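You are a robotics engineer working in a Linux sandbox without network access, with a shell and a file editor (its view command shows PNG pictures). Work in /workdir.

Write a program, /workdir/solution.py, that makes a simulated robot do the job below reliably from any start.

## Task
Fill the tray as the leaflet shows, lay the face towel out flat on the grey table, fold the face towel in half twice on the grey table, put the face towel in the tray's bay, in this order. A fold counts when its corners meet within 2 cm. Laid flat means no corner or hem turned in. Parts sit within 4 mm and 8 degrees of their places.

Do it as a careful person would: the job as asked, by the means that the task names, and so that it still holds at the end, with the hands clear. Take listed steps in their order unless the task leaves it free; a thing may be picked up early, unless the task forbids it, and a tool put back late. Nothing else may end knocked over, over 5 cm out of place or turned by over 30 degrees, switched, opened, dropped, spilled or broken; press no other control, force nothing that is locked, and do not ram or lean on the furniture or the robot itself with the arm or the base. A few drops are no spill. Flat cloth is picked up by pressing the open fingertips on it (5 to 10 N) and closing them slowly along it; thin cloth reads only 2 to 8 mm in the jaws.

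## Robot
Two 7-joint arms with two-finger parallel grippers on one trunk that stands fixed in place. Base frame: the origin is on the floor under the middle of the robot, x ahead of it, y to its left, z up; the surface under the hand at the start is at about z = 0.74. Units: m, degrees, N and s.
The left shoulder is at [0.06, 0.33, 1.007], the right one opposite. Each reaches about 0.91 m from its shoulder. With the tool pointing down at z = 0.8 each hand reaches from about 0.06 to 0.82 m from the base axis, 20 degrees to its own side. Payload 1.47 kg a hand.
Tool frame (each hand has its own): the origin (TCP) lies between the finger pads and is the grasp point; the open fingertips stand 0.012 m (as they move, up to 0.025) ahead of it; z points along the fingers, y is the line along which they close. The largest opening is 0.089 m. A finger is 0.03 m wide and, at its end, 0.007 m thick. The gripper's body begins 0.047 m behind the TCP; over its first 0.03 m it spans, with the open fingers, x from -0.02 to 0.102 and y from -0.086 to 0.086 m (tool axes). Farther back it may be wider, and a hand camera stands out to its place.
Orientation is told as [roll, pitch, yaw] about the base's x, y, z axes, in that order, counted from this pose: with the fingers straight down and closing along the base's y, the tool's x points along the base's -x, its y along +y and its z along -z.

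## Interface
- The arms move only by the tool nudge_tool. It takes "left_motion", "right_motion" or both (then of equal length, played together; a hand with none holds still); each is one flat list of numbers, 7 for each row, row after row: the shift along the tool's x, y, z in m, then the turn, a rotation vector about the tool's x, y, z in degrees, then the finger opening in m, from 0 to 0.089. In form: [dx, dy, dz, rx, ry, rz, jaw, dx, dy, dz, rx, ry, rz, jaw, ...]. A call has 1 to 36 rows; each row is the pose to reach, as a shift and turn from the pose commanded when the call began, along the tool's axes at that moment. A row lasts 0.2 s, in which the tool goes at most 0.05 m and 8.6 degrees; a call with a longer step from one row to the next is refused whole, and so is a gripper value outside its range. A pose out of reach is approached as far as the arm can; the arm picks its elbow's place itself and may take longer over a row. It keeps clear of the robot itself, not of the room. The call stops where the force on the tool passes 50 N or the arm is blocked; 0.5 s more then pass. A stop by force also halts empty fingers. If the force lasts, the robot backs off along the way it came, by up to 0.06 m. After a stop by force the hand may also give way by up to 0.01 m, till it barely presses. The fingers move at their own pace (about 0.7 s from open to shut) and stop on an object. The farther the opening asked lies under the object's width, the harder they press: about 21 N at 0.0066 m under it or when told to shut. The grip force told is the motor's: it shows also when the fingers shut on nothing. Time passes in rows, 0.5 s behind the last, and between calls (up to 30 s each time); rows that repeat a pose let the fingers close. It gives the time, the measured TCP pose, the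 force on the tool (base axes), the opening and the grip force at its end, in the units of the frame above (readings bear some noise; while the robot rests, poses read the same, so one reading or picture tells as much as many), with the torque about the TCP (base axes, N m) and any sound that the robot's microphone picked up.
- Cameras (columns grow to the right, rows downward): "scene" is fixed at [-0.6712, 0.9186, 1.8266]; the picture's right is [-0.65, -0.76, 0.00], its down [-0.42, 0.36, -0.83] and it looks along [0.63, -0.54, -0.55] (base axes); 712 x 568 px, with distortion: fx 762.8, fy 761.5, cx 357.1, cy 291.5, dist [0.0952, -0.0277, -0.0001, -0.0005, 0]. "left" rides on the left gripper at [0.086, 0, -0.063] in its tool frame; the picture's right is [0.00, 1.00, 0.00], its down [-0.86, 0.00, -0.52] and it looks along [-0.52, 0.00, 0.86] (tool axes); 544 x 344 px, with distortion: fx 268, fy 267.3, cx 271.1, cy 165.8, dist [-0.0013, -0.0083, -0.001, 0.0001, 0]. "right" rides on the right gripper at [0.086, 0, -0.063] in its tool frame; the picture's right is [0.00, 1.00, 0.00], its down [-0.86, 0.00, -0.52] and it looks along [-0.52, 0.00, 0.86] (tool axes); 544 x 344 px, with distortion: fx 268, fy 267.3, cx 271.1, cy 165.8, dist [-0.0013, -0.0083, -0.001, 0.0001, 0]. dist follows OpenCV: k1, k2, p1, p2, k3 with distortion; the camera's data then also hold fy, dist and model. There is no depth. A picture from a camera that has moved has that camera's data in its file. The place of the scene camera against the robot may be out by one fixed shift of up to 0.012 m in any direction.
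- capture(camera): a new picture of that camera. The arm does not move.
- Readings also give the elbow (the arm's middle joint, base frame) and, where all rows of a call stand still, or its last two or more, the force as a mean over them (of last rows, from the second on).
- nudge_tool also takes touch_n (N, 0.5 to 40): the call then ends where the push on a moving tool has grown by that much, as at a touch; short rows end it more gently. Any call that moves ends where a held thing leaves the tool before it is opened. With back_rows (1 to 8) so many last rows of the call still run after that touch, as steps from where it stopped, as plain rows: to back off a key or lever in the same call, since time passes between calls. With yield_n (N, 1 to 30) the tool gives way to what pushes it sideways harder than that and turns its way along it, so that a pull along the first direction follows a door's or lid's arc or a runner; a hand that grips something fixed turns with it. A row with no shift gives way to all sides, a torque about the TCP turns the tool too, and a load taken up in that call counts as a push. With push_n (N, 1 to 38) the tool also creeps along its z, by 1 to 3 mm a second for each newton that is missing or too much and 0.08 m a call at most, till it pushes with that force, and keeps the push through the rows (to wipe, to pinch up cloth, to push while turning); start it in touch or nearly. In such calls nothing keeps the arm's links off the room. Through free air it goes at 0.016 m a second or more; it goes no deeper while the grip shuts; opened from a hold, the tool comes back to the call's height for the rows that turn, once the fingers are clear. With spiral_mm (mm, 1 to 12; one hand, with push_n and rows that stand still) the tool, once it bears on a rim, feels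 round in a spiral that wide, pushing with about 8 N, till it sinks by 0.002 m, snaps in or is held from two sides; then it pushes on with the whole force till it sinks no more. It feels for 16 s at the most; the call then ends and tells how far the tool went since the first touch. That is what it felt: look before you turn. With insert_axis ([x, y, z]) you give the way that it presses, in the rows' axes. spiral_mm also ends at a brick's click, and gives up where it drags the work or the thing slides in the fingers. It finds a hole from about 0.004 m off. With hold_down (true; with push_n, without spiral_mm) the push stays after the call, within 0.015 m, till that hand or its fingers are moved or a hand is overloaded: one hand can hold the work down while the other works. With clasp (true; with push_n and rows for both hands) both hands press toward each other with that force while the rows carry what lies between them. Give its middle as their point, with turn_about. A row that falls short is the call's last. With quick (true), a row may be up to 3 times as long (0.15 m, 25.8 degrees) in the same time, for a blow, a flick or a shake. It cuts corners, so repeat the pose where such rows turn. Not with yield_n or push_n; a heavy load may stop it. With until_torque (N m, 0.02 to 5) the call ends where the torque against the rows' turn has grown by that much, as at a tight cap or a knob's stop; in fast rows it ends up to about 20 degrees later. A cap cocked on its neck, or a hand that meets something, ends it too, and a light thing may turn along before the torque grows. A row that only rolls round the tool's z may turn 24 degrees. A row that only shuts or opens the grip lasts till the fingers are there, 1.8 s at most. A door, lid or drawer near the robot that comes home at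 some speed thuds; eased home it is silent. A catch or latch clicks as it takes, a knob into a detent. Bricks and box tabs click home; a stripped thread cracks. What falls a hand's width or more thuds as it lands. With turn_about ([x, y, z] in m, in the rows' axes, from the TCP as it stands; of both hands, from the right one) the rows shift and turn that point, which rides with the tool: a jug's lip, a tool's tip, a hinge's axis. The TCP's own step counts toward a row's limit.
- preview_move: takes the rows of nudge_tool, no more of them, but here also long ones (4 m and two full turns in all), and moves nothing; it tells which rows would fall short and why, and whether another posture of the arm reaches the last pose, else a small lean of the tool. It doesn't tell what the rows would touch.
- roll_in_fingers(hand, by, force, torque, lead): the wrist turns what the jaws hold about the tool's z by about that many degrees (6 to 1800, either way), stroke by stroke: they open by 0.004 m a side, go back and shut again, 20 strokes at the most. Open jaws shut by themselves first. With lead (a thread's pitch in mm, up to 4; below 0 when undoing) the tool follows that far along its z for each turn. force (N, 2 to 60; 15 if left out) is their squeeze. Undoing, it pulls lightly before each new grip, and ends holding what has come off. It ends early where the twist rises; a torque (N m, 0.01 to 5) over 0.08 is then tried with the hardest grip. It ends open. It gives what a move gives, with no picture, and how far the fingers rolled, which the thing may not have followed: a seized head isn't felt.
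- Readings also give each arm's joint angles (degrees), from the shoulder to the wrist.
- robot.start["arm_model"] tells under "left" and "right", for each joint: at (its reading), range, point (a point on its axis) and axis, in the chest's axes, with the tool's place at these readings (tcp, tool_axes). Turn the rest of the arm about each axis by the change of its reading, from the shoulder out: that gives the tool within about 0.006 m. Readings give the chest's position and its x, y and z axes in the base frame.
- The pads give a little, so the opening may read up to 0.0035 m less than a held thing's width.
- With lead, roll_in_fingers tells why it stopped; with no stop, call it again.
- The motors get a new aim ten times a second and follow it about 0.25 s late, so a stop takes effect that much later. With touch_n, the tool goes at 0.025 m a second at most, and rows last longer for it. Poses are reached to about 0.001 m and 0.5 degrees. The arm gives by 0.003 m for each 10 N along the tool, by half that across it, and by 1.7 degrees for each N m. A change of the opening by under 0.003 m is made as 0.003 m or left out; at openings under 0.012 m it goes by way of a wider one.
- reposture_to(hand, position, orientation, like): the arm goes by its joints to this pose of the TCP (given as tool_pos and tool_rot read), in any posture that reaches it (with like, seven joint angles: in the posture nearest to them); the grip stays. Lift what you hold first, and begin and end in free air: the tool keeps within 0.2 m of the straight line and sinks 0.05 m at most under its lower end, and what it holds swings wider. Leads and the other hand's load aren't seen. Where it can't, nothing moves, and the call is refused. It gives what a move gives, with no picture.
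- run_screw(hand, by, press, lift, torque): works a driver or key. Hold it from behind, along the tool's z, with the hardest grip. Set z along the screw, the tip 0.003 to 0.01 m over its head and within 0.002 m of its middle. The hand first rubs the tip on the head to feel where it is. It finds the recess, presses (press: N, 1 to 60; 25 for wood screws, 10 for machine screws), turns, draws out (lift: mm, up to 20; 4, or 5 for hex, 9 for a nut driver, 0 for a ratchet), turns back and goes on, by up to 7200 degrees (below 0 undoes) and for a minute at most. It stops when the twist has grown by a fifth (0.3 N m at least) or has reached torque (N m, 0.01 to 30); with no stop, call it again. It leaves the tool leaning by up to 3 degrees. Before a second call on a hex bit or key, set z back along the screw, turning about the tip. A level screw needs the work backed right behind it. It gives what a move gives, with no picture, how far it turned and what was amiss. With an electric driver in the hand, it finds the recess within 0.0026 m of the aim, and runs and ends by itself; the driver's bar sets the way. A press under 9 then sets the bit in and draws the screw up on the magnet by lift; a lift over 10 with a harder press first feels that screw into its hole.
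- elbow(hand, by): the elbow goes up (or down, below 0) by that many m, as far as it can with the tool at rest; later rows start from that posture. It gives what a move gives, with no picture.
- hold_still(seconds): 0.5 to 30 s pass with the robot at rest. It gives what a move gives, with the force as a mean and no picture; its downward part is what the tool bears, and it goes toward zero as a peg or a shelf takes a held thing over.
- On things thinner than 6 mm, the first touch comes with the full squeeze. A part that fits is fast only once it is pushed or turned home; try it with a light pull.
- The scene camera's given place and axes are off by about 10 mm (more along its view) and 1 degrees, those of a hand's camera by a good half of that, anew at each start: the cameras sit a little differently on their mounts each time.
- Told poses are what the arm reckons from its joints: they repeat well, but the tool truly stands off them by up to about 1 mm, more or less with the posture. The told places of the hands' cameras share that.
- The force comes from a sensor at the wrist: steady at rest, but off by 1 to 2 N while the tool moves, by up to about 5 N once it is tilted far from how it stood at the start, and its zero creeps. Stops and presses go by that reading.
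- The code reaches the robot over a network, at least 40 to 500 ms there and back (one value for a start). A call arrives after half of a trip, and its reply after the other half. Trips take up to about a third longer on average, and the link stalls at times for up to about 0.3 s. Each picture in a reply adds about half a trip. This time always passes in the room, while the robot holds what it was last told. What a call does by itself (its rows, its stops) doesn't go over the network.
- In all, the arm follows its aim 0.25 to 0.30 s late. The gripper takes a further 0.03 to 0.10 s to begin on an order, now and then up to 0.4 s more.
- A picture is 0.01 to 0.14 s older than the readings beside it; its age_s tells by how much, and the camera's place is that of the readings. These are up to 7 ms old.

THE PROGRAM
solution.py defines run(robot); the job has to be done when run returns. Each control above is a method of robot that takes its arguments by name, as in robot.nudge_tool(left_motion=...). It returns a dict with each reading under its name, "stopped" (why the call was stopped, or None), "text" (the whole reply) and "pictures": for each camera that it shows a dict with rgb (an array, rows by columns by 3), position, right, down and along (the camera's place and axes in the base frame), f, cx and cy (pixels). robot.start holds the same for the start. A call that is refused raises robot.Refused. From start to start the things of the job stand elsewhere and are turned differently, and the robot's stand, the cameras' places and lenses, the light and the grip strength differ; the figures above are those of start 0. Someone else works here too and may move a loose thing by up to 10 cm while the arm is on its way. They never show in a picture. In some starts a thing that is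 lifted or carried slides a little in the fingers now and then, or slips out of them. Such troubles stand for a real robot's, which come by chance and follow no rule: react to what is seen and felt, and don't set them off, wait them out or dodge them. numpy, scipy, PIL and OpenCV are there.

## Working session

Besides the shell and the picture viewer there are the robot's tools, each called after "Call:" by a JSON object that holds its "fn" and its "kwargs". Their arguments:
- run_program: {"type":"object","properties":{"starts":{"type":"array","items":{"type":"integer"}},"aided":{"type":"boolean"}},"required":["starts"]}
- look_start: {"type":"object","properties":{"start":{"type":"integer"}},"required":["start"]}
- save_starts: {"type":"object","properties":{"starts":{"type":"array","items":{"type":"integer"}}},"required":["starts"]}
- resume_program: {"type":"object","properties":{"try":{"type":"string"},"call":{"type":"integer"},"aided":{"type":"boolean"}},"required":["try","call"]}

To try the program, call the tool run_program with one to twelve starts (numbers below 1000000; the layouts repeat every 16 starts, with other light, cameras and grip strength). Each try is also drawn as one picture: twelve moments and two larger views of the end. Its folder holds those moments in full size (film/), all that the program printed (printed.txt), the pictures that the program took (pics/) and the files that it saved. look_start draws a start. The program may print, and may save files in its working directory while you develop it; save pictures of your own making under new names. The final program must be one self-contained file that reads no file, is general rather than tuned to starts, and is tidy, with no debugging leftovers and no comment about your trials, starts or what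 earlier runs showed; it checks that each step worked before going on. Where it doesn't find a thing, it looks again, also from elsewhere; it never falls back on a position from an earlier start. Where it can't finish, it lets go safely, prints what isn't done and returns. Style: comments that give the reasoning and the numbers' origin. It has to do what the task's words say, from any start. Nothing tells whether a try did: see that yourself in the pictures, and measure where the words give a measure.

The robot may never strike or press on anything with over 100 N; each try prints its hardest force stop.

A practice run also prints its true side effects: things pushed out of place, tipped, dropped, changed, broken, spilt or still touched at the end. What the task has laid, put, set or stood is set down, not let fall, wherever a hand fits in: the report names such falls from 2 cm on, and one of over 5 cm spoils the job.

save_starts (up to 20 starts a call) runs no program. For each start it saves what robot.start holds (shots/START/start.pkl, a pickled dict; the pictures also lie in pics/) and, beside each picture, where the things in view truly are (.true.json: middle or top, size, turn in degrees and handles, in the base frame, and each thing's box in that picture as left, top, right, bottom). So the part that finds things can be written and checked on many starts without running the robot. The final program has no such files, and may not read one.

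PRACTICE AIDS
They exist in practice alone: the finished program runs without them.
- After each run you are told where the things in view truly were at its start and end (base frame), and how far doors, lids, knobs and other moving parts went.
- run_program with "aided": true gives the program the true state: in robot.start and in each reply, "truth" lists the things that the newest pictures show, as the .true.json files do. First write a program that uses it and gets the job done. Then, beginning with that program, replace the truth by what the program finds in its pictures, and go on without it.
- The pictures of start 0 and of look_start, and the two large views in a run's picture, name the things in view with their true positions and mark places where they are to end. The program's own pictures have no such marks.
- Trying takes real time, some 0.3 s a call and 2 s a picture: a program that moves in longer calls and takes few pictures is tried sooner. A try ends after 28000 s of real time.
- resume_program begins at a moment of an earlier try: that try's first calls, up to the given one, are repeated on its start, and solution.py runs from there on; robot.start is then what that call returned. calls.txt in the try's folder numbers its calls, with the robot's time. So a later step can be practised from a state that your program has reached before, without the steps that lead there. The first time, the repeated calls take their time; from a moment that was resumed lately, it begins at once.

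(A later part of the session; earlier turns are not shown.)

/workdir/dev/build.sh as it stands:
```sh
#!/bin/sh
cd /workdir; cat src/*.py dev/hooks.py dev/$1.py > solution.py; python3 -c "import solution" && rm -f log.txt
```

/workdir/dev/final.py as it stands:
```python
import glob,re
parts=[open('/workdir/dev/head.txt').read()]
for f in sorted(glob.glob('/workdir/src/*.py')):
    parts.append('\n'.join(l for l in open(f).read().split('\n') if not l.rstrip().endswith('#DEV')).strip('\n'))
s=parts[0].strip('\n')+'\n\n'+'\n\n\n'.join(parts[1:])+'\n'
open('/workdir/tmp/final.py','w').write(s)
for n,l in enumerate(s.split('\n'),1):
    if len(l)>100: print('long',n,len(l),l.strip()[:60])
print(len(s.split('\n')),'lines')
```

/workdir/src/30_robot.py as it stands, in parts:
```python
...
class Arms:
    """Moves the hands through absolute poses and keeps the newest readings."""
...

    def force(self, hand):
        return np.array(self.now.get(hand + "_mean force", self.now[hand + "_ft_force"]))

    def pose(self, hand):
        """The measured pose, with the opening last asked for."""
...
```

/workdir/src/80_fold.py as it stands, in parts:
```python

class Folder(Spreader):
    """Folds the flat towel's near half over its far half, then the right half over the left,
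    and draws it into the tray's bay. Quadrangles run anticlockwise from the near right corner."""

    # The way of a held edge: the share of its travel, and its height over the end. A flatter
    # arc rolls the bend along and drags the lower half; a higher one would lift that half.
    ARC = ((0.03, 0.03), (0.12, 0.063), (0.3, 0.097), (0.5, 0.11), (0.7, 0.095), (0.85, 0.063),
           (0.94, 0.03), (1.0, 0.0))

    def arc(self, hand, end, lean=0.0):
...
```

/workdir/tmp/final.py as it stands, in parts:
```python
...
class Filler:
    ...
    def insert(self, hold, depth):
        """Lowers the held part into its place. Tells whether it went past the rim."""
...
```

```bash
cd /workdir && cat > tmp/lint.py <<'EOF'
import ast,builtins,sys,re
src=open(sys.argv[1]).read(); tree=ast.parse(src)
glob=set(dir(builtins))
for n in tree.body:
    if isinstance(n,(ast.FunctionDef,ast.ClassDef)): glob.add(n.name)
    elif isinstance(n,(ast.Import,ast.ImportFrom)): glob|={a.asname or a.name for a in n.names}
    else: glob|={x.id for x in ast.walk(n) if isinstance(x,ast.Name) and isinstance(x.ctx,ast.Store)}
loads={x.id for x in ast.walk(tree) if isinstance(x,ast.Name) and isinstance(x.ctx,ast.Load)}
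attrs={x.attr for x in ast.walk(tree) if isinstance(x,ast.Attribute) and isinstance(x.ctx,ast.Load)}
print('unused globals',[g for g in glob-set(dir(builtins)) if g not in loads])
def funcs(node):
    for n in node.body:
        if isinstance(n,ast.FunctionDef): yield n
        elif isinstance(n,ast.ClassDef):
            for m in funcs(n):
                if m.name not in attrs and not m.name.startswith('__'): print('unused method',m.name)
                yield m
for f in funcs(tree):
    st={x.id for x in ast.walk(f) if isinstance(x,ast.Name) and isinstance(x.ctx,(ast.Store))}|{x.arg for x in ast.walk(f) if isinstance(x,ast.arg)}|{x.name for x in ast.walk(f) if isinstance(x,(ast.FunctionDef,ast.ExceptHandler)) and x is not f and x.name}
    ld={x.id for x in ast.walk(f) if isinstance(x,ast.Name) and isinstance(x.ctx,ast.Load)}
    if ld-st-glob: print(f.name,'undefined',ld-st-glob)
    if st-ld-{'_','self'}: print(f.name,'unused',st-ld-{'_','self'})
stored={x.attr for x in ast.walk(tree) if isinstance(x,ast.Attribute) and isinstance(x.ctx,ast.Store)}
print('attrs never read',stored-attrs)
print('blank runs',[i for i,m in enumerate(re.finditer(r'\n\n\n\n',src))], 'open(' in src)
EOF
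python3 tmp/lint.py tmp/final.py; tail -45 tmp/final.py; grep -n -B3 -A1 '^# -----' tmp/final.py | head -120
```

```text
unused globals []
unused method force
attrs never read set()
blank runs [] False
            for step, layers, floor, allowed in steps:
                if not step(corners):
                    self.give_up()
                    break
                corners, miss = self.inspect(layers, floor)
                if miss > allowed + 0.001 * min(attempt, 3):
                    break
            else:
                return
        raise Unfinished("the towel could not be folded and laid in with its corners together")


# ---------------------------------------------------------------------------------------
# The job
# ---------------------------------------------------------------------------------------

UNFILLED, UNSTOWED = "the tray is not filled", "the towel does not lie folded in its bay"


def run(robot):
    """The steps in their order. If one fails, or a part has left its place by the end, the work
    is taken up again from the first step that does not hold."""
    room, stowed = Room(Arms(robot)), False
    for _ in range(4):
        try:
            undone = [UNFILLED] if stowed else [UNFILLED, UNSTOWED]
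            if room.edge is None:
                room.survey()
            else:
                room.leave()
            Filler(room).run()
            if not stowed:
                undone = [UNSTOWED]
                Folder(room).run()
                undone, stowed = [UNFILLED], True
                Filler(room).run()            # the work on the towel may have unseated a part
            report = "The tray is filled and the folded towel lies in its bay."
            break
        except (Unfinished, robot.Refused) as reason:
            report = f"Not done: {' and '.join(undone)} ({reason})."
    try:
        room.leave()
    except (Unfinished, robot.Refused) as reason:
        print(f"The hands could not be parked ({reason}).")
    print(report)
14-from scipy.optimize import least_squares
15-from scipy.spatial.transform import Rotation
16-
17:# ---------------------------------------------------------------------------------------
18-# Geometry. Metres and degrees in the robot's base frame unless said otherwise.
19:# ---------------------------------------------------------------------------------------
20-
--
197-    return float((apart - radii[:, None] - their_radii).min())
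198-
199-
200:# ---------------------------------------------------------------------------------------
201-# Pictures
202:# ---------------------------------------------------------------------------------------
203-
--
339-        return found, here + normal * (offsets[best + 1] + 0.5 * nudge)[:, None], normal
340-
341-
342:# ---------------------------------------------------------------------------------------
343-# Moving
344:# ---------------------------------------------------------------------------------------
345-
--
470-        return np.linalg.norm(here.tip - pose.tip) < within and angle < degrees
471-
472-
473:# ---------------------------------------------------------------------------------------
474-# The tray, its parts and the leaflet. Their sizes are measured in calibrated pictures.
475:# ---------------------------------------------------------------------------------------
476-
--
717-    return axis if whiter >= 0 else axis + 180
718-
719-
720:# ---------------------------------------------------------------------------------------
721-# Seeing the towel
722:# ---------------------------------------------------------------------------------------
723-
--
866-        return corners if stray < 0.0075 and sides_of(corners).min() > SIDE - 0.008 else None
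867-
868-
869:# ---------------------------------------------------------------------------------------
870-# What stands where, and moving among it
871:# ---------------------------------------------------------------------------------------
872-
--
1154-        self.tray = tray
1155-
1156-
1157:# ---------------------------------------------------------------------------------------
1158-# Filling the tray. The parts stand on the right, so the right hand does it.
1159:# ---------------------------------------------------------------------------------------
1160-
--
1407-        raise Unfinished("not all parts are seen in their places")
1408-
1409-
1410:# ---------------------------------------------------------------------------------------
1411-# Handling the towel
1412:# ---------------------------------------------------------------------------------------
1413-
--
1877-        raise Unfinished("the towel could not be folded and laid in with its corners together")
1878-
1879-
1880:# ---------------------------------------------------------------------------------------
1881-# The job
1882:# ---------------------------------------------------------------------------------------
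1883-
```

```bash
cd /workdir && python3 - <<'EOF'
def rep(f,a,b):
    s=open(f).read(); assert s.count(a)==1,(f,a); open(f,'w').write(s.replace(a,b))
rep('src/30_robot.py','''    def force(self, hand):
        return np.array(self.now.get(hand + "_mean force", self.now[hand + "_ft_force"]))

''','')
open('dev/hooks.py','a').write('''
Arms.force=lambda self,hand: np.array(self.now.get(hand + "_mean force", self.now[hand + "_ft_force"]))
''')
rep('src/80_fold.py','''class Folder(Spreader):
''','''# ---------------------------------------------------------------------------------------
# Folding the towel and laying it in
# ---------------------------------------------------------------------------------------

class Folder(Spreader):
''')
rep('src/90_run.py','''        except (Unfinished, robot.Refused) as reason:
            report''','''        except (Unfinished, robot.Refused, ValueError) as reason:   # a fit may have no solution
            report''')
EOF
python3 dev/final.py; python3 tmp/lint.py tmp/final.py; sh dev/build.sh full; cd tmp && python3 dry.py 2>&1 | grep -v pinch | tail -12; cd ..; cp tmp/final.py solution.py; python3 -c "
import sys; sys.path.insert(0,'/workdir'); import solution; print('ok')"
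```

```text
1914 lines
unused globals []
attrs never read set()
blank runs [] False
True True
True
True
[151 72s] pluck 0.012 [0.444, -0.227, 0.76]
103.00000000000001
SITE Spot(x=0.495, y=-0.216, yaw=0) [0.137, 0.375, 0.71]
[160 103s]   suits? 0.0 True [-0.0, -0.0]
True True
True
True
[183 71s] pluck 0.012 [0.495, -0.176, 0.76]
102.4
ok
```

Call:
{"fn": "run_program", "kwargs": {"starts": [1659,1660,1661,1662,1663,1664,1665,1666,1667,1668,1669,1670], "aided": false}}

```text
start 1659: the program ran to its end; ended at 894 s after 386 calls; force stops 0; side effects: none; picture: runs/059_start1659/film.png
truly, at the start (base frame, m): small soap dish middle [0.299, -0.304, 0.751], turned -4.0 degrees; bath foam bottle middle [0.335, -0.394, 0.782], turned 143.0 degrees; lip balm stick middle [0.627, -0.083, 0.771], turned 178.0 degrees; body oil bottle middle [0.41, -0.317, 0.776], turned 57.0 degrees; foot soak jar middle [0.539, -0.342, 0.766], turned 103.0 degrees; round guest soap middle [0.478, -0.281, 0.751], turned 174.0 degrees; face towel middle [0.488, 0.254, 0.761], its own corners [[0.442, 0.29, 0.743], [0.394, 0.183, 0.743], [0.649, 0.246, 0.743], [0.472, 0.362, 0.745]], 34% lying open; grey table top [0.62, 0.109, 0.74], turned 90.0 degrees; tray's bay top [0.411, -0.117, 0.746], turned 90.0 degrees; guest tray middle [0.445, -0.116, 0.751], turned -90.0 degrees
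truly, at the end (base frame, m): small soap dish middle [0.553, -0.033, 0.757], turned -13.0 degrees; bath foam bottle middle [0.553, -0.086, 0.788], turned -128.0 degrees; lip balm stick middle [0.554, -0.126, 0.777], turned 168.0 degrees; body oil bottle middle [0.553, -0.162, 0.782], turned 144.0 degrees; foot soak jar middle [0.554, -0.207, 0.772], turned 118.0 degrees; round guest soap middle [0.552, -0.032, 0.771], turned 149.0 degrees; face towel middle [0.408, -0.113, 0.759], its own corners [[0.478, -0.047, 0.749], [0.477, -0.045, 0.771], [0.477, -0.037, 0.763], [0.478, -0.045, 0.755]], 26% lying open; grey table top [0.62, 0.109, 0.74], turned 90.0 degrees; tray's bay top [0.411, -0.116, 0.746], turned 90.0 degrees
The tray is filled and the folded towel lies in its bay.

start 1660: the program ran to its end; ended at 772 s after 318 calls; force stops 0; side effects: none; picture: runs/059_start1660/film.png
truly, at the start (base frame, m): small soap dish middle [0.449, -0.489, 0.751], turned -14.0 degrees; bath foam bottle middle [0.477, -0.58, 0.782], turned 180.0 degrees; lip balm stick middle [0.389, -0.558, 0.771], turned 37.0 degrees; body oil bottle middle [0.37, -0.476, 0.776], turned 45.0 degrees; foot soak jar middle [0.682, -0.385, 0.766], turned -78.0 degrees; round guest soap middle [0.62, -0.423, 0.751], turned 89.0 degrees; face towel middle [0.507, 0.048, 0.759], its own corners [[0.474, 0.109, 0.743], [0.386, 0.036, 0.743], [0.632, -0.03, 0.743], [0.571, 0.157, 0.745]], 38% lying open; grey table top [0.62, -0.041, 0.74], turned 90.0 degrees; tray's bay top [0.411, -0.267, 0.746], turned 90.0 degrees; guest tray middle [0.445, -0.266, 0.751], turned -90.0 degrees; leaflet middle [0.788, -0.074, 0.873], turned -81.0 degrees
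truly, at the end (base frame, m): small soap dish middle [0.556, -0.182, 0.757], turned 25.0 degrees; bath foam bottle middle [0.556, -0.236, 0.788], turned -69.0 degrees; lip balm stick middle [0.556, -0.275, 0.777], turned 78.0 degrees; body oil bottle middle [0.556, -0.312, 0.782], turned -18.0 degrees; foot soak jar middle [0.555, -0.357, 0.772], turned -77.0 degrees; round guest soap middle [0.556, -0.183, 0.771], turned 115.0 degrees; face towel middle [0.413, -0.265, 0.759], its own corners [[0.489, -0.209, 0.767], [0.49, -0.197, 0.76], [0.488, -0.199, 0.754], [0.487, -0.201, 0.749]], 26% lying open; grey table top [0.62, -0.041, 0.74], turned 90.0 degrees; tray's bay top [0.414, -0.266, 0.746], turned 90.0 degrees; guest tray middle [0.448, -0.266, 0.751], turned -90.0 degrees
The tray is filled and the folded towel lies in its bay.

start 1661: the program ran to its end; ended at 411 s after 211 calls; force stops 0; side effects: none; picture: runs/059_start1661/film.png
truly, at the start (base frame, m): small soap dish middle [0.404, -0.351, 0.751], turned -65.0 degrees; bath foam bottle middle [0.774, -0.23, 0.782], turned -13.0 degrees; lip balm stick middle [0.596, -0.341, 0.771], turned -50.0 degrees; body oil bottle middle [0.779, -0.375, 0.776], turned 121.0 degrees; foot soak jar middle [0.426, -0.503, 0.766], turned 139.0 degrees; round guest soap middle [0.57, -0.437, 0.751], turned 33.0 degrees; face towel middle [0.575, 0.2, 0.758], its own corners [[0.561, 0.255, 0.743], [0.461, 0.224, 0.743], [0.676, 0.1, 0.744], [0.677, 0.279, 0.745]], 35% lying open; grey table top [0.67, 0.059, 0.74], turned 90.0 degrees; tray's bay top [0.461, -0.166, 0.746], turned 90.0 degrees; guest tray middle [0.495, -0.166, 0.751], turned -90.0 degrees; leaflet middle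 [0.864, 0.033, 0.873], turned -77.0 degrees
truly, at the end (base frame, m): small soap dish middle [0.603, -0.082, 0.757], turned -33.0 degrees; bath foam bottle middle [0.604, -0.138, 0.788], turned 69.0 degrees; lip balm stick middle [0.603, -0.177, 0.777], turned -33.0 degrees; body oil bottle middle [0.604, -0.214, 0.782], turned -143.0 degrees; foot soak jar middle [0.603, -0.259, 0.772], turned 173.0 degrees; round guest soap middle [0.604, -0.082, 0.771], turned 70.0 degrees; face towel middle [0.455, -0.162, 0.76], its own corners [[0.527, -0.097, 0.754], [0.533, -0.099, 0.749], [0.527, -0.095, 0.766], [0.521, -0.088, 0.759]], 26% lying open; grey table top [0.67, 0.059, 0.74], turned 90.0 degrees; tray's bay top [0.461, -0.166, 0.746], turned 90.0 degrees
The tray is filled and the folded towel lies in its bay.

start 1662: the program ran to its end; ended at 444 s after 196 calls; force stops 0; side effects: none; picture: runs/059_start1662/film.png
truly, at the start (base frame, m): small soap dish middle [0.513, -0.412, 0.751], turned 6.0 degrees; bath foam bottle middle [0.419, -0.378, 0.782], turned -71.0 degrees; lip balm stick middle [0.78, -0.339, 0.771], turned -55.0 degrees; body oil bottle middle [0.438, -0.324, 0.776], turned 159.0 degrees; foot soak jar middle [0.412, -0.434, 0.766], turned -180.0 degrees; round guest soap middle [0.663, -0.281, 0.751], turned 115.0 degrees; face towel middle [0.491, 0.204, 0.76], its own corners [[0.464, 0.231, 0.743], [0.383, 0.168, 0.743], [0.622, 0.105, 0.743], [0.488, 0.297, 0.754]], 42% lying open; grey table top [0.62, 0.059, 0.74], turned 90.0 degrees; tray's bay top [0.411, -0.167, 0.746], turned 90.0 degrees; guest tray middle [0.445, -0.166, 0.751], turned -90.0 degrees; leaflet middle [0.75, 0.045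, 0.873], turned -92.0 degrees
truly, at the end (base frame, m): small soap dish middle [0.554, -0.084, 0.757], turned 42.0 degrees; bath foam bottle middle [0.552, -0.136, 0.788], turned 18.0 degrees; lip balm stick middle [0.554, -0.175, 0.777], turned -37.0 degrees; body oil bottle middle [0.552, -0.212, 0.782], turned -139.0 degrees; foot soak jar middle [0.552, -0.258, 0.772], turned -105.0 degrees; round guest soap middle [0.553, -0.082, 0.771], turned 137.0 degrees; face towel middle [0.407, -0.162, 0.759], its own corners [[0.479, -0.095, 0.751], [0.48, -0.099, 0.773], [0.478, -0.092, 0.765], [0.479, -0.096, 0.758]], 26% lying open; grey table top [0.62, 0.059, 0.74], turned 90.0 degrees; tray's bay top [0.411, -0.166, 0.746], turned 90.0 degrees; guest tray middle [0.445, -0.166, 0.751], turned -90.0 degrees
The tray is filled and the folded towel lies in its bay.

start 1663: the program ran to its end; ended at 470 s after 233 calls; force stops 0; side effects: none; picture: runs/059_start1663/film.png
truly, at the start (base frame, m): small soap dish middle [0.478, -0.232, 0.751], turned -169.0 degrees; bath foam bottle middle [0.737, -0.329, 0.782], turned 107.0 degrees; lip balm stick middle [0.7, -0.274, 0.771], turned -161.0 degrees; body oil bottle middle [0.734, -0.127, 0.776], turned 38.0 degrees; foot soak jar middle [0.697, -0.428, 0.766], turned -167.0 degrees; round guest soap middle [0.54, -0.308, 0.751], turned -91.0 degrees; face towel middle [0.601, 0.304, 0.758], its own corners [[0.56, 0.377, 0.743], [0.485, 0.288, 0.743], [0.735, 0.198, 0.743], [0.623, 0.429, 0.744]], 42% lying open; grey table top [0.72, 0.159, 0.74], turned 90.0 degrees; tray's bay top [0.511, -0.066, 0.746], turned 90.0 degrees; guest tray middle [0.545, -0.066, 0.751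], turned -90.0 degrees
truly, at the end (base frame, m): small soap dish middle [0.654, 0.017, 0.757], turned 161.0 degrees; bath foam bottle middle [0.654, -0.038, 0.788], turned -176.0 degrees; lip balm stick middle [0.654, -0.075, 0.777], turned -143.0 degrees; body oil bottle middle [0.653, -0.112, 0.782], turned 112.0 degrees; foot soak jar middle [0.654, -0.157, 0.772], turned -139.0 degrees; round guest soap middle [0.653, 0.019, 0.771], turned -65.0 degrees; face towel middle [0.508, -0.063, 0.759], its own corners [[0.579, 0.005, 0.749], [0.576, 0.004, 0.77], [0.58, 0.012, 0.761], [0.579, 0.006, 0.755]], 25% lying open; grey table top [0.72, 0.159, 0.74], turned 90.0 degrees; tray's bay top [0.511, -0.066, 0.746], turned 90.0 degrees
The tray is filled and the folded towel lies in its bay.

start 1664: the program ran to its end; ended at 536 s after 221 calls; force stops 0; side effects: none; picture: runs/059_start1664/film.png
truly, at the start (base frame, m): small soap dish middle [0.271, -0.368, 0.751], turned 2.0 degrees; bath foam bottle middle [0.435, -0.279, 0.782], turned 3.0 degrees; lip balm stick middle [0.355, -0.342, 0.771], turned -43.0 degrees; body oil bottle middle [0.233, -0.275, 0.776], turned 54.0 degrees; foot soak jar middle [0.532, -0.431, 0.766], turned -95.0 degrees; round guest soap middle [0.541, -0.295, 0.751], turned -22.0 degrees; face towel middle [0.396, 0.225, 0.757], its own corners [[0.352, 0.264, 0.743], [0.299, 0.169, 0.743], [0.554, 0.208, 0.743], [0.37, 0.334, 0.751]], 40% lying open; grey table top [0.57, 0.109, 0.74], turned 90.0 degrees; tray's bay top [0.361, -0.117, 0.746], turned 90.0 degrees; guest tray middle [0.395, -0.117, 0.751], turned -90.0 degrees; leaflet middle [0.727, 0.175, 0.873], turned -86.0 degrees
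truly, at the end (base frame, m): small soap dish middle [0.502, -0.034, 0.757], turned 46.0 degrees; bath foam bottle middle [0.503, -0.088, 0.788], turned 74.0 degrees; lip balm stick middle [0.503, -0.126, 0.777], turned -16.0 degrees; body oil bottle middle [0.504, -0.162, 0.782], turned -53.0 degrees; foot soak jar middle [0.504, -0.208, 0.772], turned -68.0 degrees; round guest soap middle [0.501, -0.035, 0.771], turned 8.0 degrees; face towel middle [0.355, -0.114, 0.759], its own corners [[0.432, -0.05, 0.75], [0.431, -0.052, 0.772], [0.426, -0.041, 0.76], [0.429, -0.048, 0.755]], 27% lying open; grey table top [0.57, 0.109, 0.74], turned 90.0 degrees; tray's bay top [0.361, -0.116, 0.746], turned 90.0 degrees
The tray is filled and the folded towel lies in its bay.

start 1665: the program ran to its end; ended at 646 s after 309 calls; force stops 0; side effects: none; picture: runs/059_start1665/film.png
truly, at the start (base frame, m): small soap dish middle [0.73, -0.233, 0.751], turned 152.0 degrees; bath foam bottle middle [0.642, -0.333, 0.782], turned -134.0 degrees; lip balm stick middle [0.431, -0.398, 0.771], turned -15.0 degrees; body oil bottle middle [0.346, -0.281, 0.776], turned -133.0 degrees; foot soak jar middle [0.454, -0.317, 0.766], turned -40.0 degrees; round guest soap middle [0.371, -0.397, 0.751], turned 55.0 degrees; face towel middle [0.505, 0.151, 0.761], its own corners [[0.489, 0.205, 0.743], [0.401, 0.146, 0.743], [0.629, 0.029, 0.753], [0.518, 0.242, 0.783]], 31% lying open; grey table top [0.62, 0.109, 0.74], turned 90.0 degrees; tray's bay top [0.411, -0.117, 0.746], turned 90.0 degrees; guest tray middle [0.445, -0.116, 0.751], turned -90.0 degrees; leaflet middle [0.806, 0.139, 0.873], turned -97.0 degrees
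truly, at the end (base frame, m): small soap dish middle [0.555, -0.036, 0.757], turned 166.0 degrees; bath foam bottle middle [0.554, -0.089, 0.788], turned 16.0 degrees; lip balm stick middle [0.553, -0.128, 0.777], turned 17.0 degrees; body oil bottle middle [0.554, -0.165, 0.782], turned -53.0 degrees; foot soak jar middle [0.554, -0.211, 0.772], turned -28.0 degrees; round guest soap middle [0.554, -0.038, 0.771], turned 98.0 degrees; face towel middle [0.407, -0.115, 0.759], its own corners [[0.481, -0.052, 0.749], [0.481, -0.05, 0.755], [0.476, -0.04, 0.76], [0.478, -0.047, 0.771]], 25% lying open; grey table top [0.62, 0.109, 0.74], turned 90.0 degrees; tray's bay top [0.411, -0.117, 0.746], turned 90.0 degrees
The tray is filled and the folded towel lies in its bay.

start 1666: the program ran to its end; ended at 498 s after 216 calls; force stops 0; side effects: none; picture: runs/059_start1666/film.png
truly, at the start (base frame, m): small soap dish middle [0.514, -0.401, 0.751], turned 129.0 degrees; bath foam bottle middle [0.452, -0.537, 0.782], turned -12.0 degrees; lip balm stick middle [0.512, -0.47, 0.771], turned 152.0 degrees; body oil bottle middle [0.387, -0.453, 0.776], turned 102.0 degrees; foot soak jar middle [0.742, -0.279, 0.766], turned -107.0 degrees; round guest soap middle [0.381, -0.379, 0.751], turned -74.0 degrees; face towel middle [0.498, 0.092, 0.761], its own corners [[0.476, 0.124, 0.743], [0.392, 0.055, 0.743], [0.601, -0.023, 0.743], [0.494, 0.173, 0.786]], 35% lying open; grey table top [0.67, 0.009, 0.74], turned 90.0 degrees; tray's bay top [0.461, -0.216, 0.746], turned 90.0 degrees; guest tray middle [0.495, -0.216, 0.751], turned -90.0 degrees
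truly, at the end (base frame, m): small soap dish middle [0.603, -0.134, 0.757], turned -172.0 degrees; bath foam bottle middle [0.602, -0.189, 0.788], turned 101.0 degrees; lip balm stick middle [0.602, -0.227, 0.777], turned 180.0 degrees; body oil bottle middle [0.602, -0.265, 0.782], turned -150.0 degrees; foot soak jar middle [0.604, -0.308, 0.772], turned -129.0 degrees; round guest soap middle [0.601, -0.135, 0.771], turned 14.0 degrees; face towel middle [0.455, -0.209, 0.759], its own corners [[0.525, -0.14, 0.749], [0.523, -0.142, 0.766], [0.523, -0.133, 0.761], [0.525, -0.139, 0.755]], 27% lying open; grey table top [0.67, 0.009, 0.74], turned 90.0 degrees; tray's bay top [0.461, -0.216, 0.746], turned 90.0 degrees; guest tray middle [0.495, -0.216, 0.751], turned -90.0 degrees
The tray is filled and the folded towel lies in its bay.

start 1667: the program ran to its end; ended at 450 s after 225 calls; force stops 0; side effects: none; picture: runs/059_start1667/film.png
truly, at the start (base frame, m): small soap dish middle [0.587, -0.301, 0.751], turned -178.0 degrees; bath foam bottle middle [0.421, -0.366, 0.782], turned -103.0 degrees; lip balm stick middle [0.506, -0.355, 0.771], turned -40.0 degrees; body oil bottle middle [0.549, -0.449, 0.776], turned -22.0 degrees; foot soak jar middle [0.459, -0.302, 0.766], turned -82.0 degrees; round guest soap middle [0.642, -0.393, 0.751], turned 115.0 degrees; face towel middle [0.582, 0.253, 0.758], its own corners [[0.542, 0.292, 0.743], [0.472, 0.217, 0.743], [0.719, 0.157, 0.743], [0.587, 0.359, 0.747]], 43% lying open; grey table top [0.67, 0.109, 0.74], turned 90.0 degrees; tray's bay top [0.461, -0.116, 0.746], turned 90.0 degrees; guest tray middle [0.495, -0.116, 0.751], turned -90.0 degrees
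truly, at the end (base frame, m): small soap dish middle [0.603, -0.033, 0.757], turned -152.0 degrees; bath foam bottle middle [0.604, -0.088, 0.788], turned -14.0 degrees; lip balm stick middle [0.605, -0.126, 0.777], turned -16.0 degrees; body oil bottle middle [0.604, -0.163, 0.782], turned 78.0 degrees; foot soak jar middle [0.605, -0.208, 0.772], turned -73.0 degrees; round guest soap middle [0.603, -0.034, 0.771], turned 149.0 degrees; face towel middle [0.45, -0.124, 0.759], its own corners [[0.524, -0.071, 0.749], [0.518, -0.063, 0.751], [0.517, -0.047, 0.751], [0.526, -0.048, 0.764]], 27% lying open; tray's bay top [0.462, -0.117, 0.746], turned 90.0 degrees
The tray is filled and the folded towel lies in its bay.

start 1668: the program ran to its end; ended at 510 s after 233 calls; force stops 0; side effects: none; picture: runs/059_start1668/film.png
truly, at the start (base frame, m): small soap dish middle [0.347, -0.463, 0.751], turned -158.0 degrees; bath foam bottle middle [0.471, -0.324, 0.782], turned 50.0 degrees; lip balm stick middle [0.635, -0.459, 0.771], turned -105.0 degrees; body oil bottle middle [0.744, -0.302, 0.776], turned 115.0 degrees; foot soak jar middle [0.396, -0.385, 0.766], turned -176.0 degrees; round guest soap middle [0.582, -0.417, 0.751], turned 75.0 degrees; face towel middle [0.489, 0.143, 0.758], its own corners [[0.453, 0.208, 0.743], [0.371, 0.123, 0.743], [0.61, 0.029, 0.743], [0.518, 0.266, 0.745]], 43% lying open; grey table top [0.62, 0.058, 0.74], turned 90.0 degrees; tray's bay top [0.411, -0.167, 0.746], turned 90.0 degrees; guest tray middle [0.445, -0.167, 0.751], turned -90.0 degrees; leaflet middle [0.783, 0.049, 0.873], turned -94.0 degrees
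truly, at the end (base frame, m): small soap dish middle [0.552, -0.085, 0.757], turned -109.0 degrees; bath foam bottle middle [0.552, -0.139, 0.788], turned 130.0 degrees; lip balm stick middle [0.552, -0.178, 0.777], turned -75.0 degrees; body oil bottle middle [0.551, -0.215, 0.782], turned -154.0 degrees; foot soak jar middle [0.549, -0.26, 0.772], turned -158.0 degrees; round guest soap middle [0.552, -0.086, 0.771], turned 111.0 degrees; face towel middle [0.407, -0.161, 0.759], its own corners [[0.483, -0.097, 0.755], [0.484, -0.093, 0.76], [0.482, -0.103, 0.777], [0.483, -0.101, 0.749]], 26% lying open; grey table top [0.62, 0.058, 0.74], turned 90.0 degrees; tray's bay top [0.409, -0.165, 0.746], turned 89.0 degrees; guest tray middle [0.443, -0.165, 0.751], turned -91.0 degrees
The tray is filled and the folded towel lies in its bay.

start 1669: the program ran to its end; ended at 447 s after 216 calls; force stops 0; side effects: none; picture: runs/059_start1669/film.png
truly, at the start (base frame, m): small soap dish middle [0.572, -0.426, 0.751], turned 164.0 degrees; bath foam bottle middle [0.472, -0.332, 0.782], turned 48.0 degrees; lip balm stick middle [0.327, -0.393, 0.771], turned -20.0 degrees; body oil bottle middle [0.333, -0.324, 0.776], turned 46.0 degrees; foot soak jar middle [0.409, -0.408, 0.766], turned -118.0 degrees; round guest soap middle [0.687, -0.378, 0.751], turned -31.0 degrees; face towel middle [0.446, 0.145, 0.759], its own corners [[0.426, 0.199, 0.743], [0.335, 0.137, 0.743], [0.584, 0.068, 0.743], [0.45, 0.254, 0.752]], 40% lying open; grey table top [0.62, 0.059, 0.74], turned 90.0 degrees; tray's bay top [0.411, -0.167, 0.746], turned 90.0 degrees; guest tray middle [0.445, -0.166, 0.751], turned -90.0 degrees
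truly, at the end (base frame, m): small soap dish middle [0.554, -0.084, 0.757], turned -159.0 degrees; bath foam bottle middle [0.553, -0.137, 0.788], turned 129.0 degrees; lip balm stick middle [0.554, -0.177, 0.777], turned 11.0 degrees; body oil bottle middle [0.553, -0.214, 0.782], turned 137.0 degrees; foot soak jar middle [0.553, -0.259, 0.772], turned -97.0 degrees; round guest soap middle [0.553, -0.084, 0.771], turned 0.0 degrees; face towel middle [0.408, -0.162, 0.759], its own corners [[0.479, -0.096, 0.754], [0.483, -0.098, 0.749], [0.483, -0.101, 0.772], [0.479, -0.09, 0.759]], 26% lying open; grey table top [0.62, 0.059, 0.74], turned 90.0 degrees; tray's bay top [0.411, -0.167, 0.746], turned 90.0 degrees; guest tray middle [0.445, -0.167, 0.751], turned -90.0 degrees
The tray is filled and the folded towel lies in its bay.

start 1670: the program ran to its end; ended at 947 s after 429 calls; force stops 0; side effects: none; picture: runs/059_start1670/film.png
truly, at the start (base frame, m): small soap dish middle [0.75, -0.361, 0.751], turned -162.0 degrees; bath foam bottle middle [0.88, -0.253, 0.782], turned 1.0 degrees; lip balm stick middle [0.53, -0.309, 0.771], turned -5.0 degrees; body oil bottle middle [0.587, -0.323, 0.776], turned -175.0 degrees; foot soak jar middle [0.646, -0.356, 0.766], turned 121.0 degrees; round guest soap middle [0.709, -0.251, 0.751], turned 60.0 degrees; face towel middle [0.633, 0.264, 0.757], its own corners [[0.599, 0.331, 0.743], [0.51, 0.251, 0.743], [0.748, 0.189, 0.743], [0.751, 0.354, 0.745]], 41% lying open; grey table top [0.77, 0.159, 0.74], turned 90.0 degrees; tray's bay top [0.561, -0.066, 0.746], turned 90.0 degrees; guest tray middle [0.595, -0.066, 0.751], turned -90.0 degrees
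truly, at the end (base frame, m): small soap dish middle [0.704, 0.017, 0.757], turned -131.0 degrees; bath foam bottle middle [0.704, -0.038, 0.788], turned -50.0 degrees; lip balm stick middle [0.704, -0.076, 0.777], turned 14.0 degrees; body oil bottle middle [0.704, -0.113, 0.782], turned -87.0 degrees; foot soak jar middle [0.704, -0.159, 0.772], turned 138.0 degrees; round guest soap middle [0.703, 0.015, 0.771], turned 81.0 degrees; face towel middle [0.558, -0.066, 0.759], its own corners [[0.626, 0.002, 0.767], [0.631, 0.008, 0.76], [0.63, 0.003, 0.754], [0.629, 0.0, 0.749]], 25% lying open; grey table top [0.77, 0.159, 0.74], turned 90.0 degrees; tray's bay top [0.561, -0.066, 0.746], turned 90.0 degrees
The tray is filled and the folded towel lies in its bay.
```

```bash
cd /workdir; ls runs/059_start1667 runs/059_start1667/film; ls runs/059_start1667/pics | tail -30; tail -50 runs/059_start1667/calls.txt | cut -c1-200
```

```text
runs/059_start1667:
calls.txt
film
film.png
pics
printed.txt
solution.py

runs/059_start1667/film:
00_0s.png
01_30s.png
02_53s.png
03_83s.png
04_110s.png
05_133s.png
06_171s.png
07_202s.png
08_254s.png
09_322s.png
10_377s.png
11_450s.png
210_left.json
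210_left.png
213_left.json
213_left.png
215_left.json
215_left.png
217_left.json
217_left.png
227_left.json
227_left.png
229_left.json
229_left.png
231_left.json
231_left.png
237_left.json
237_left.png
239_left.json
239_left.png
250_left.json
250_left.png
252_left.json
252_left.png
254_left.json
254_left.png
256_left.json
256_left.png
260_right.json
260_right.png
262_right.json
262_right.png
176 356.1 s capture
177 357.4 s nudge_tool
178 357.4 s capture
179 359.6 s nudge_tool
180 359.7 s capture
181 362.3 s nudge_tool
182 362.3 s capture
183 365.0 s nudge_tool
184 366.4 s nudge_tool
185 368.2 s nudge_tool
186 370.9 s nudge_tool
187 377.4 s nudge_tool
188 379.2 s nudge_tool
189 382.0 s nudge_tool
190 384.9 s nudge_tool
191 385.0 s capture
192 386.4 s nudge_tool
193 386.4 s capture
194 388.3 s nudge_tool
195 388.4 s capture
196 390.4 s nudge_tool
197 392.9 s nudge_tool
198 396.6 s reposture_to
199 399.0 s nudge_tool
200 399.1 s capture
201 402.7 s nudge_tool
202 402.8 s capture
203 406.0 s nudge_tool
204 407.4 s nudge_tool
205 409.5 s nudge_tool
206 412.2 s nudge_tool
207 418.7 s nudge_tool
208 424.9 s nudge_tool
209 426.7 s nudge_tool
210 429.1 s nudge_tool
211 432.1 s nudge_tool
212 432.2 s capture
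213 433.3 s nudge_tool
214 433.3 s capture
215 434.4 s nudge_tool
216 434.4 s capture
217 436.2 s nudge_tool
218 436.3 s capture
219 440.4 s nudge_tool
220 441.4 s elbow
221 444.4 s nudge_tool
222 444.5 s capture
223 446.5 s nudge_tool
224 446.5 s capture
225 449.9 s nudge_tool
```

View /workdir/runs/059_start1667/film.png

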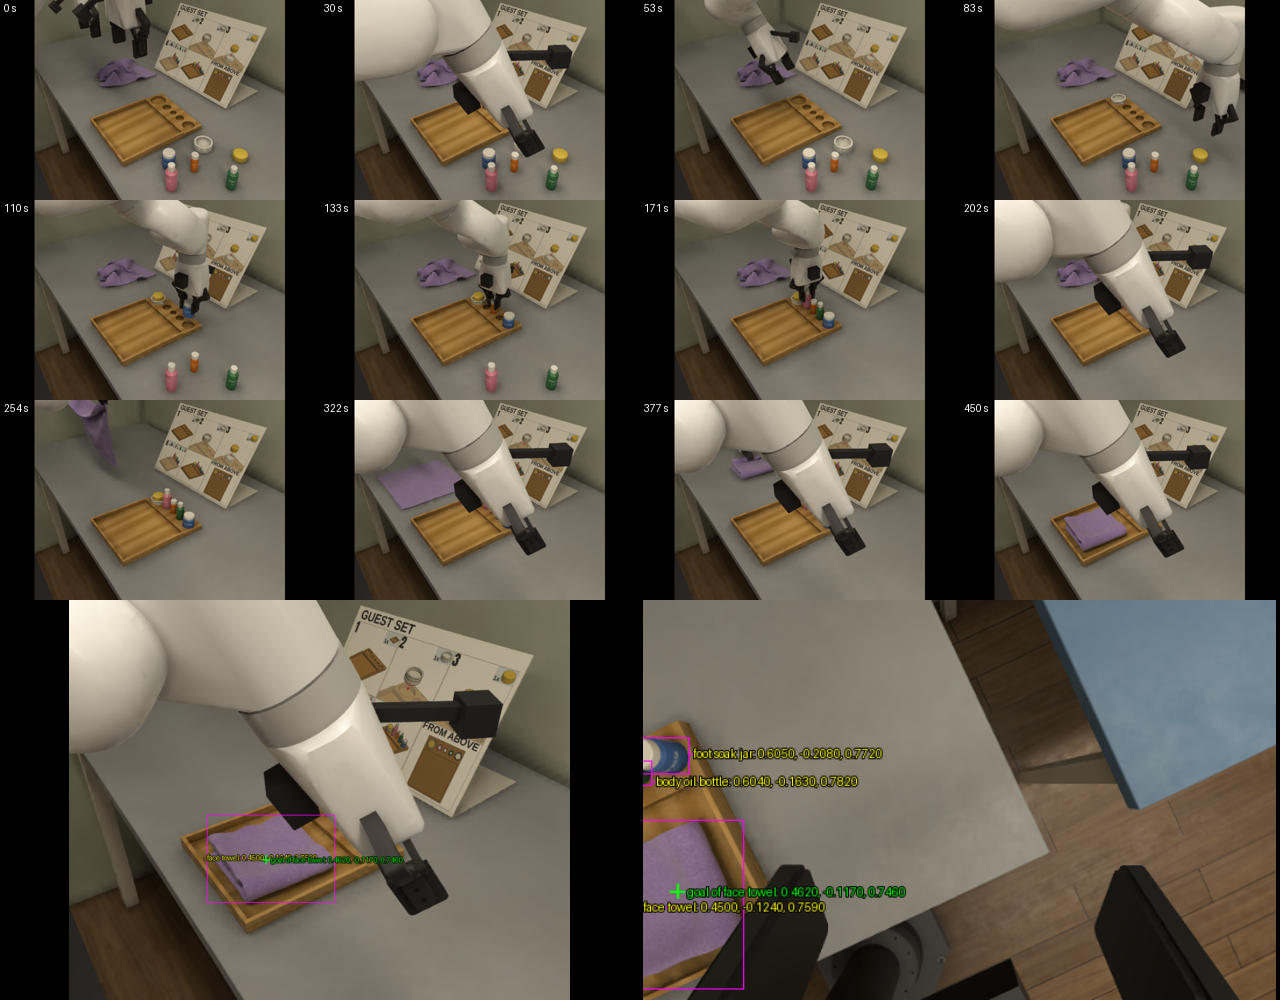

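```bash
cd /workdir && ls runs/059_start1667/pics/*.png | tail -22; python3 - <<'EOF'
import cv2,numpy as np
d='runs/059_start1667/pics/'
ims=[cv2.imread(d+'%d_left.png'%n) for n in (213,215,217,229,237,239,250,252,256)]
cv2.imwrite('tmp/a.png',np.vstack([np.hstack(ims[k:k+3]) for k in (0,3,6)]))
EOF
```

```text
runs/059_start1667/pics/172_left.png
runs/059_start1667/pics/174_left.png
runs/059_start1667/pics/176_left.png
runs/059_start1667/pics/193_left.png
runs/059_start1667/pics/195_left.png
runs/059_start1667/pics/197_left.png
runs/059_start1667/pics/208_left.png
runs/059_start1667/pics/210_left.png
runs/059_start1667/pics/213_left.png
runs/059_start1667/pics/215_left.png
runs/059_start1667/pics/217_left.png
runs/059_start1667/pics/227_left.png
runs/059_start1667/pics/229_left.png
runs/059_start1667/pics/231_left.png
runs/059_start1667/pics/237_left.png
runs/059_start1667/pics/239_left.png
runs/059_start1667/pics/250_left.png
runs/059_start1667/pics/252_left.png
runs/059_start1667/pics/254_left.png
runs/059_start1667/pics/256_left.png
runs/059_start1667/pics/260_right.png
runs/059_start1667/pics/262_right.png
```

View /workdir/tmp/a.png

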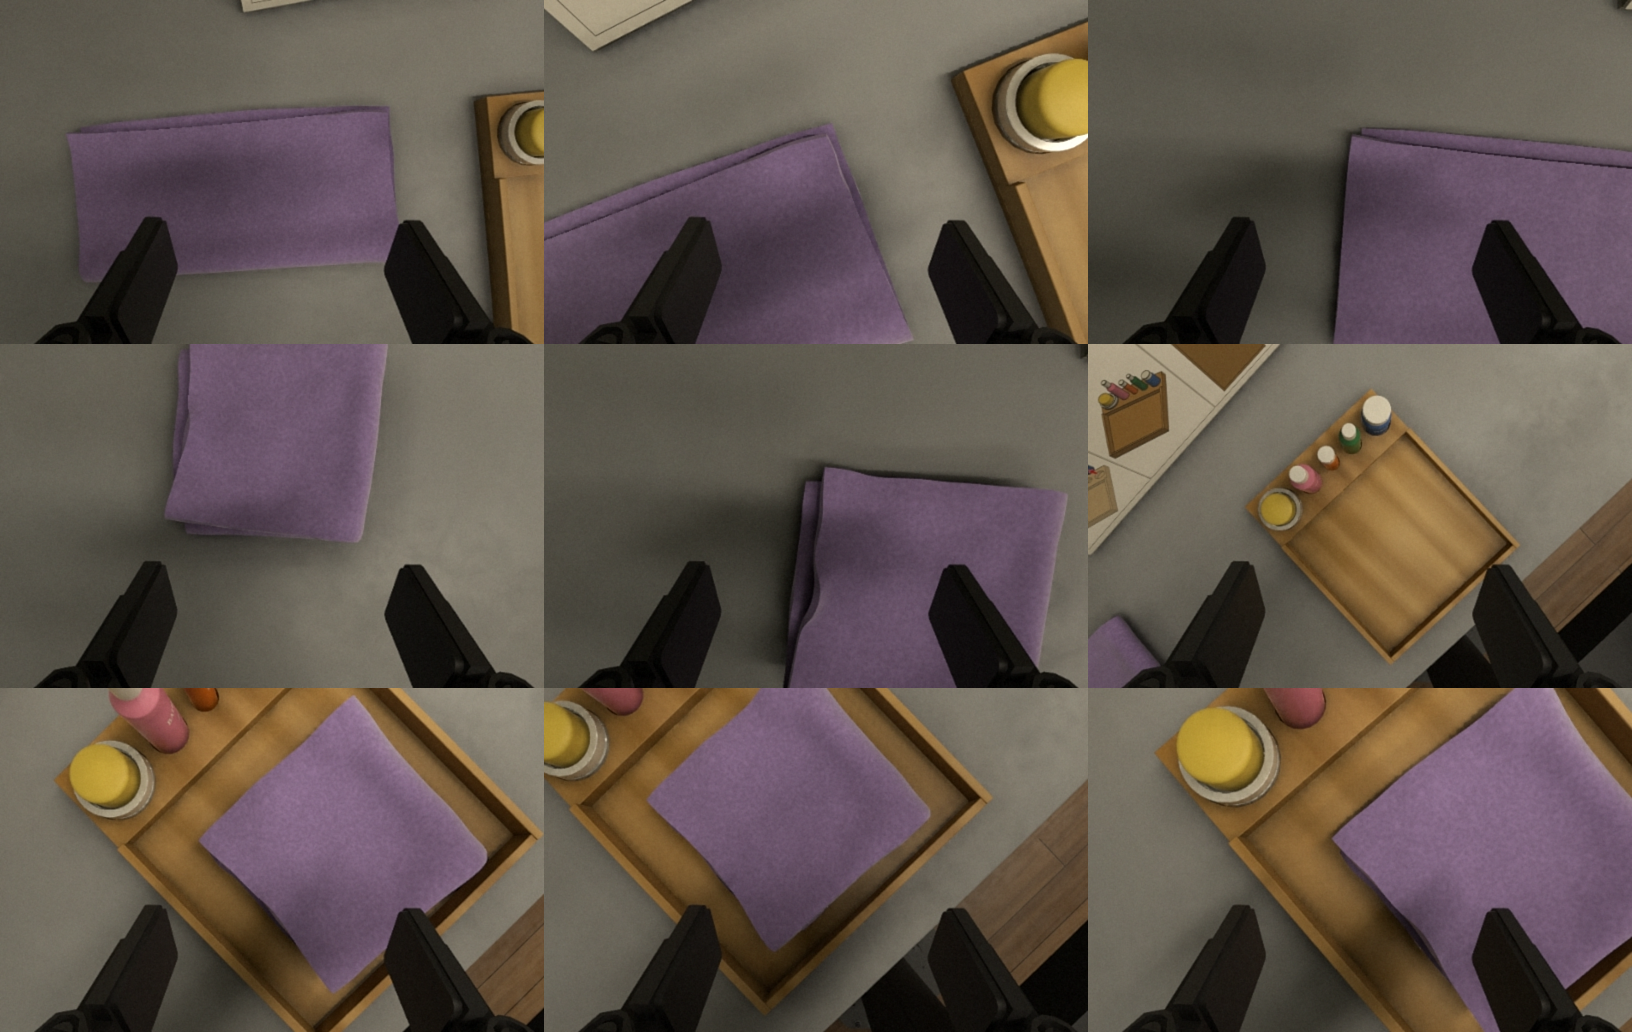

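```bash
cd /workdir && cp solution.py dev/final_059.py && cp -r src dev/src_059 && cat > solution.py <<'EOF'
import numpy as np
def run(robot):
    s=robot.start
    print('tool',s['left_tool_pos'],s['left_tool_rot'],s['left_width'],s['left_ft_force'], s.get('stopped'))
    for c in ('left','scene'):
        r=robot.capture(camera=c)
    t=r['truth']; t=t['things'] if isinstance(t,dict) else t
    for x in t:
        if x['name']=='face towel': print(x['centre'],x['own_corners'])
EOF
```

```text
(no output)
```

Call:
{"fn": "resume_program", "kwargs": {"try": "059_start1667", "call": 205, "aided": true}}

```text
start 1667: the program ran to its end; ended at 410 s after 2 calls; force stops 0; side effects: gt towel is still touched; picture: runs/060_start1667/film.png
truly, at the start (base frame, m): small soap dish middle [0.587, -0.301, 0.751], turned -178.0 degrees; bath foam bottle middle [0.421, -0.366, 0.782], turned -103.0 degrees; lip balm stick middle [0.506, -0.355, 0.771], turned -40.0 degrees; body oil bottle middle [0.549, -0.449, 0.776], turned -22.0 degrees; foot soak jar middle [0.459, -0.302, 0.766], turned -82.0 degrees; round guest soap middle [0.642, -0.393, 0.751], turned 115.0 degrees; face towel middle [0.582, 0.253, 0.758], its own corners [[0.542, 0.292, 0.743], [0.472, 0.217, 0.743], [0.719, 0.157, 0.743], [0.587, 0.359, 0.747]], 43% lying open; grey table top [0.67, 0.109, 0.74], turned 90.0 degrees; tray's bay top [0.461, -0.116, 0.746], turned 90.0 degrees; guest tray middle [0.495, -0.116, 0.751], turned -90.0 degrees
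truly, at the end (base frame, m): bath foam bottle middle [0.604, -0.088, 0.788], turned -14.0 degrees; body oil bottle middle [0.604, -0.163, 0.782], turned 78.0 degrees; foot soak jar middle [0.605, -0.208, 0.772], turned -73.0 degrees; face towel middle [0.577, 0.317, 0.753], its own corners [[0.651, 0.379, 0.743], [0.646, 0.384, 0.748], [0.643, 0.392, 0.754], [0.652, 0.382, 0.765]], 27% lying open; tray's bay top [0.462, -0.117, 0.746], turned 90.0 degrees; leaflet middle [0.858, 0.014, 0.873], turned -85.0 degrees; guest tray middle [0.496, -0.117, 0.751], turned -90.0 degrees
tool [0.5808, 0.2447, 0.7679] [-12.1, -0.2, 175.0] 0.0639 [-0.3, -0.1, 1.8] stopped in row 8 (left hand): the force on the tool changed by as much as was asked; the commanded pose now lies on the row's line, as far along as the tool got
[0.577, 0.317, 0.753] [[0.651, 0.379, 0.743], [0.646, 0.384, 0.748], [0.643, 0.392, 0.754], [0.652, 0.382, 0.765]]
```

Call:
{"fn": "resume_program", "kwargs": {"try": "059_start1667", "call": 206, "aided": true}}

```text
start 1667: the program ran to its end; ended at 412 s after 2 calls; force stops 0; side effects: gt towel is still touched; picture: runs/061_start1667/film.png
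truly, at the start (base frame, m): small soap dish middle [0.587, -0.301, 0.751], turned -178.0 degrees; bath foam bottle middle [0.421, -0.366, 0.782], turned -103.0 degrees; lip balm stick middle [0.506, -0.355, 0.771], turned -40.0 degrees; body oil bottle middle [0.549, -0.449, 0.776], turned -22.0 degrees; foot soak jar middle [0.459, -0.302, 0.766], turned -82.0 degrees; round guest soap middle [0.642, -0.393, 0.751], turned 115.0 degrees; face towel middle [0.582, 0.253, 0.758], its own corners [[0.542, 0.292, 0.743], [0.472, 0.217, 0.743], [0.719, 0.157, 0.743], [0.587, 0.359, 0.747]], 43% lying open; grey table top [0.67, 0.109, 0.74], turned 90.0 degrees; tray's bay top [0.461, -0.116, 0.746], turned 90.0 degrees; guest tray middle [0.495, -0.116, 0.751], turned -90.0 degrees
truly, at the end (base frame, m): bath foam bottle middle [0.604, -0.088, 0.788], turned -14.0 degrees; body oil bottle middle [0.604, -0.163, 0.782], turned 78.0 degrees; foot soak jar middle [0.605, -0.208, 0.772], turned -73.0 degrees; face towel middle [0.579, 0.32, 0.754], its own corners [[0.653, 0.379, 0.743], [0.648, 0.384, 0.748], [0.645, 0.392, 0.754], [0.653, 0.382, 0.764]], 24% lying open; tray's bay top [0.462, -0.117, 0.746], turned 90.0 degrees; leaflet middle [0.858, 0.014, 0.873], turned -85.0 degrees; guest tray middle [0.496, -0.117, 0.751], turned -90.0 degrees
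tool [0.5851, 0.2729, 0.7749] [-12.1, 0.2, 174.9] 0.0115 [-0.5, -2.1, 6.6] None
[0.579, 0.32, 0.754] [[0.653, 0.379, 0.743], [0.648, 0.384, 0.748], [0.645, 0.392, 0.754], [0.653, 0.382, 0.764]]
```

Call:
{"fn": "resume_program", "kwargs": {"try": "059_start1667", "call": 207, "aided": true}}

```text
start 1667: the program ran to its end; ended at 419 s after 2 calls; force stops 0; side effects: gt towel is still touched; picture: runs/062_start1667/film.png
truly, at the start (base frame, m): small soap dish middle [0.587, -0.301, 0.751], turned -178.0 degrees; bath foam bottle middle [0.421, -0.366, 0.782], turned -103.0 degrees; lip balm stick middle [0.506, -0.355, 0.771], turned -40.0 degrees; body oil bottle middle [0.549, -0.449, 0.776], turned -22.0 degrees; foot soak jar middle [0.459, -0.302, 0.766], turned -82.0 degrees; round guest soap middle [0.642, -0.393, 0.751], turned 115.0 degrees; face towel middle [0.582, 0.253, 0.758], its own corners [[0.542, 0.292, 0.743], [0.472, 0.217, 0.743], [0.719, 0.157, 0.743], [0.587, 0.359, 0.747]], 43% lying open; grey table top [0.67, 0.109, 0.74], turned 90.0 degrees; tray's bay top [0.461, -0.116, 0.746], turned 90.0 degrees; guest tray middle [0.495, -0.116, 0.751], turned -90.0 degrees
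truly, at the end (base frame, m): bath foam bottle middle [0.604, -0.088, 0.788], turned -14.0 degrees; body oil bottle middle [0.604, -0.163, 0.782], turned 78.0 degrees; foot soak jar middle [0.605, -0.208, 0.772], turned -73.0 degrees; face towel middle [0.448, 0.104, 0.766], its own corners [[0.528, 0.136, 0.743], [0.524, 0.143, 0.746], [0.525, 0.155, 0.75], [0.534, 0.151, 0.762]], 19% lying open; tray's bay top [0.462, -0.117, 0.746], turned 90.0 degrees; guest tray middle [0.496, -0.117, 0.751], turned -90.0 degrees; leaflet middle [0.858, 0.014, 0.873], turned -85.0 degrees
tool [0.4502, 0.091, 0.8056] [36.1, -0.4, 175.8] 0.0109 [-0.2, -0.2, 0.1] None
[0.448, 0.104, 0.766] [[0.528, 0.136, 0.743], [0.524, 0.143, 0.746], [0.525, 0.155, 0.75], [0.534, 0.151, 0.762]]
```

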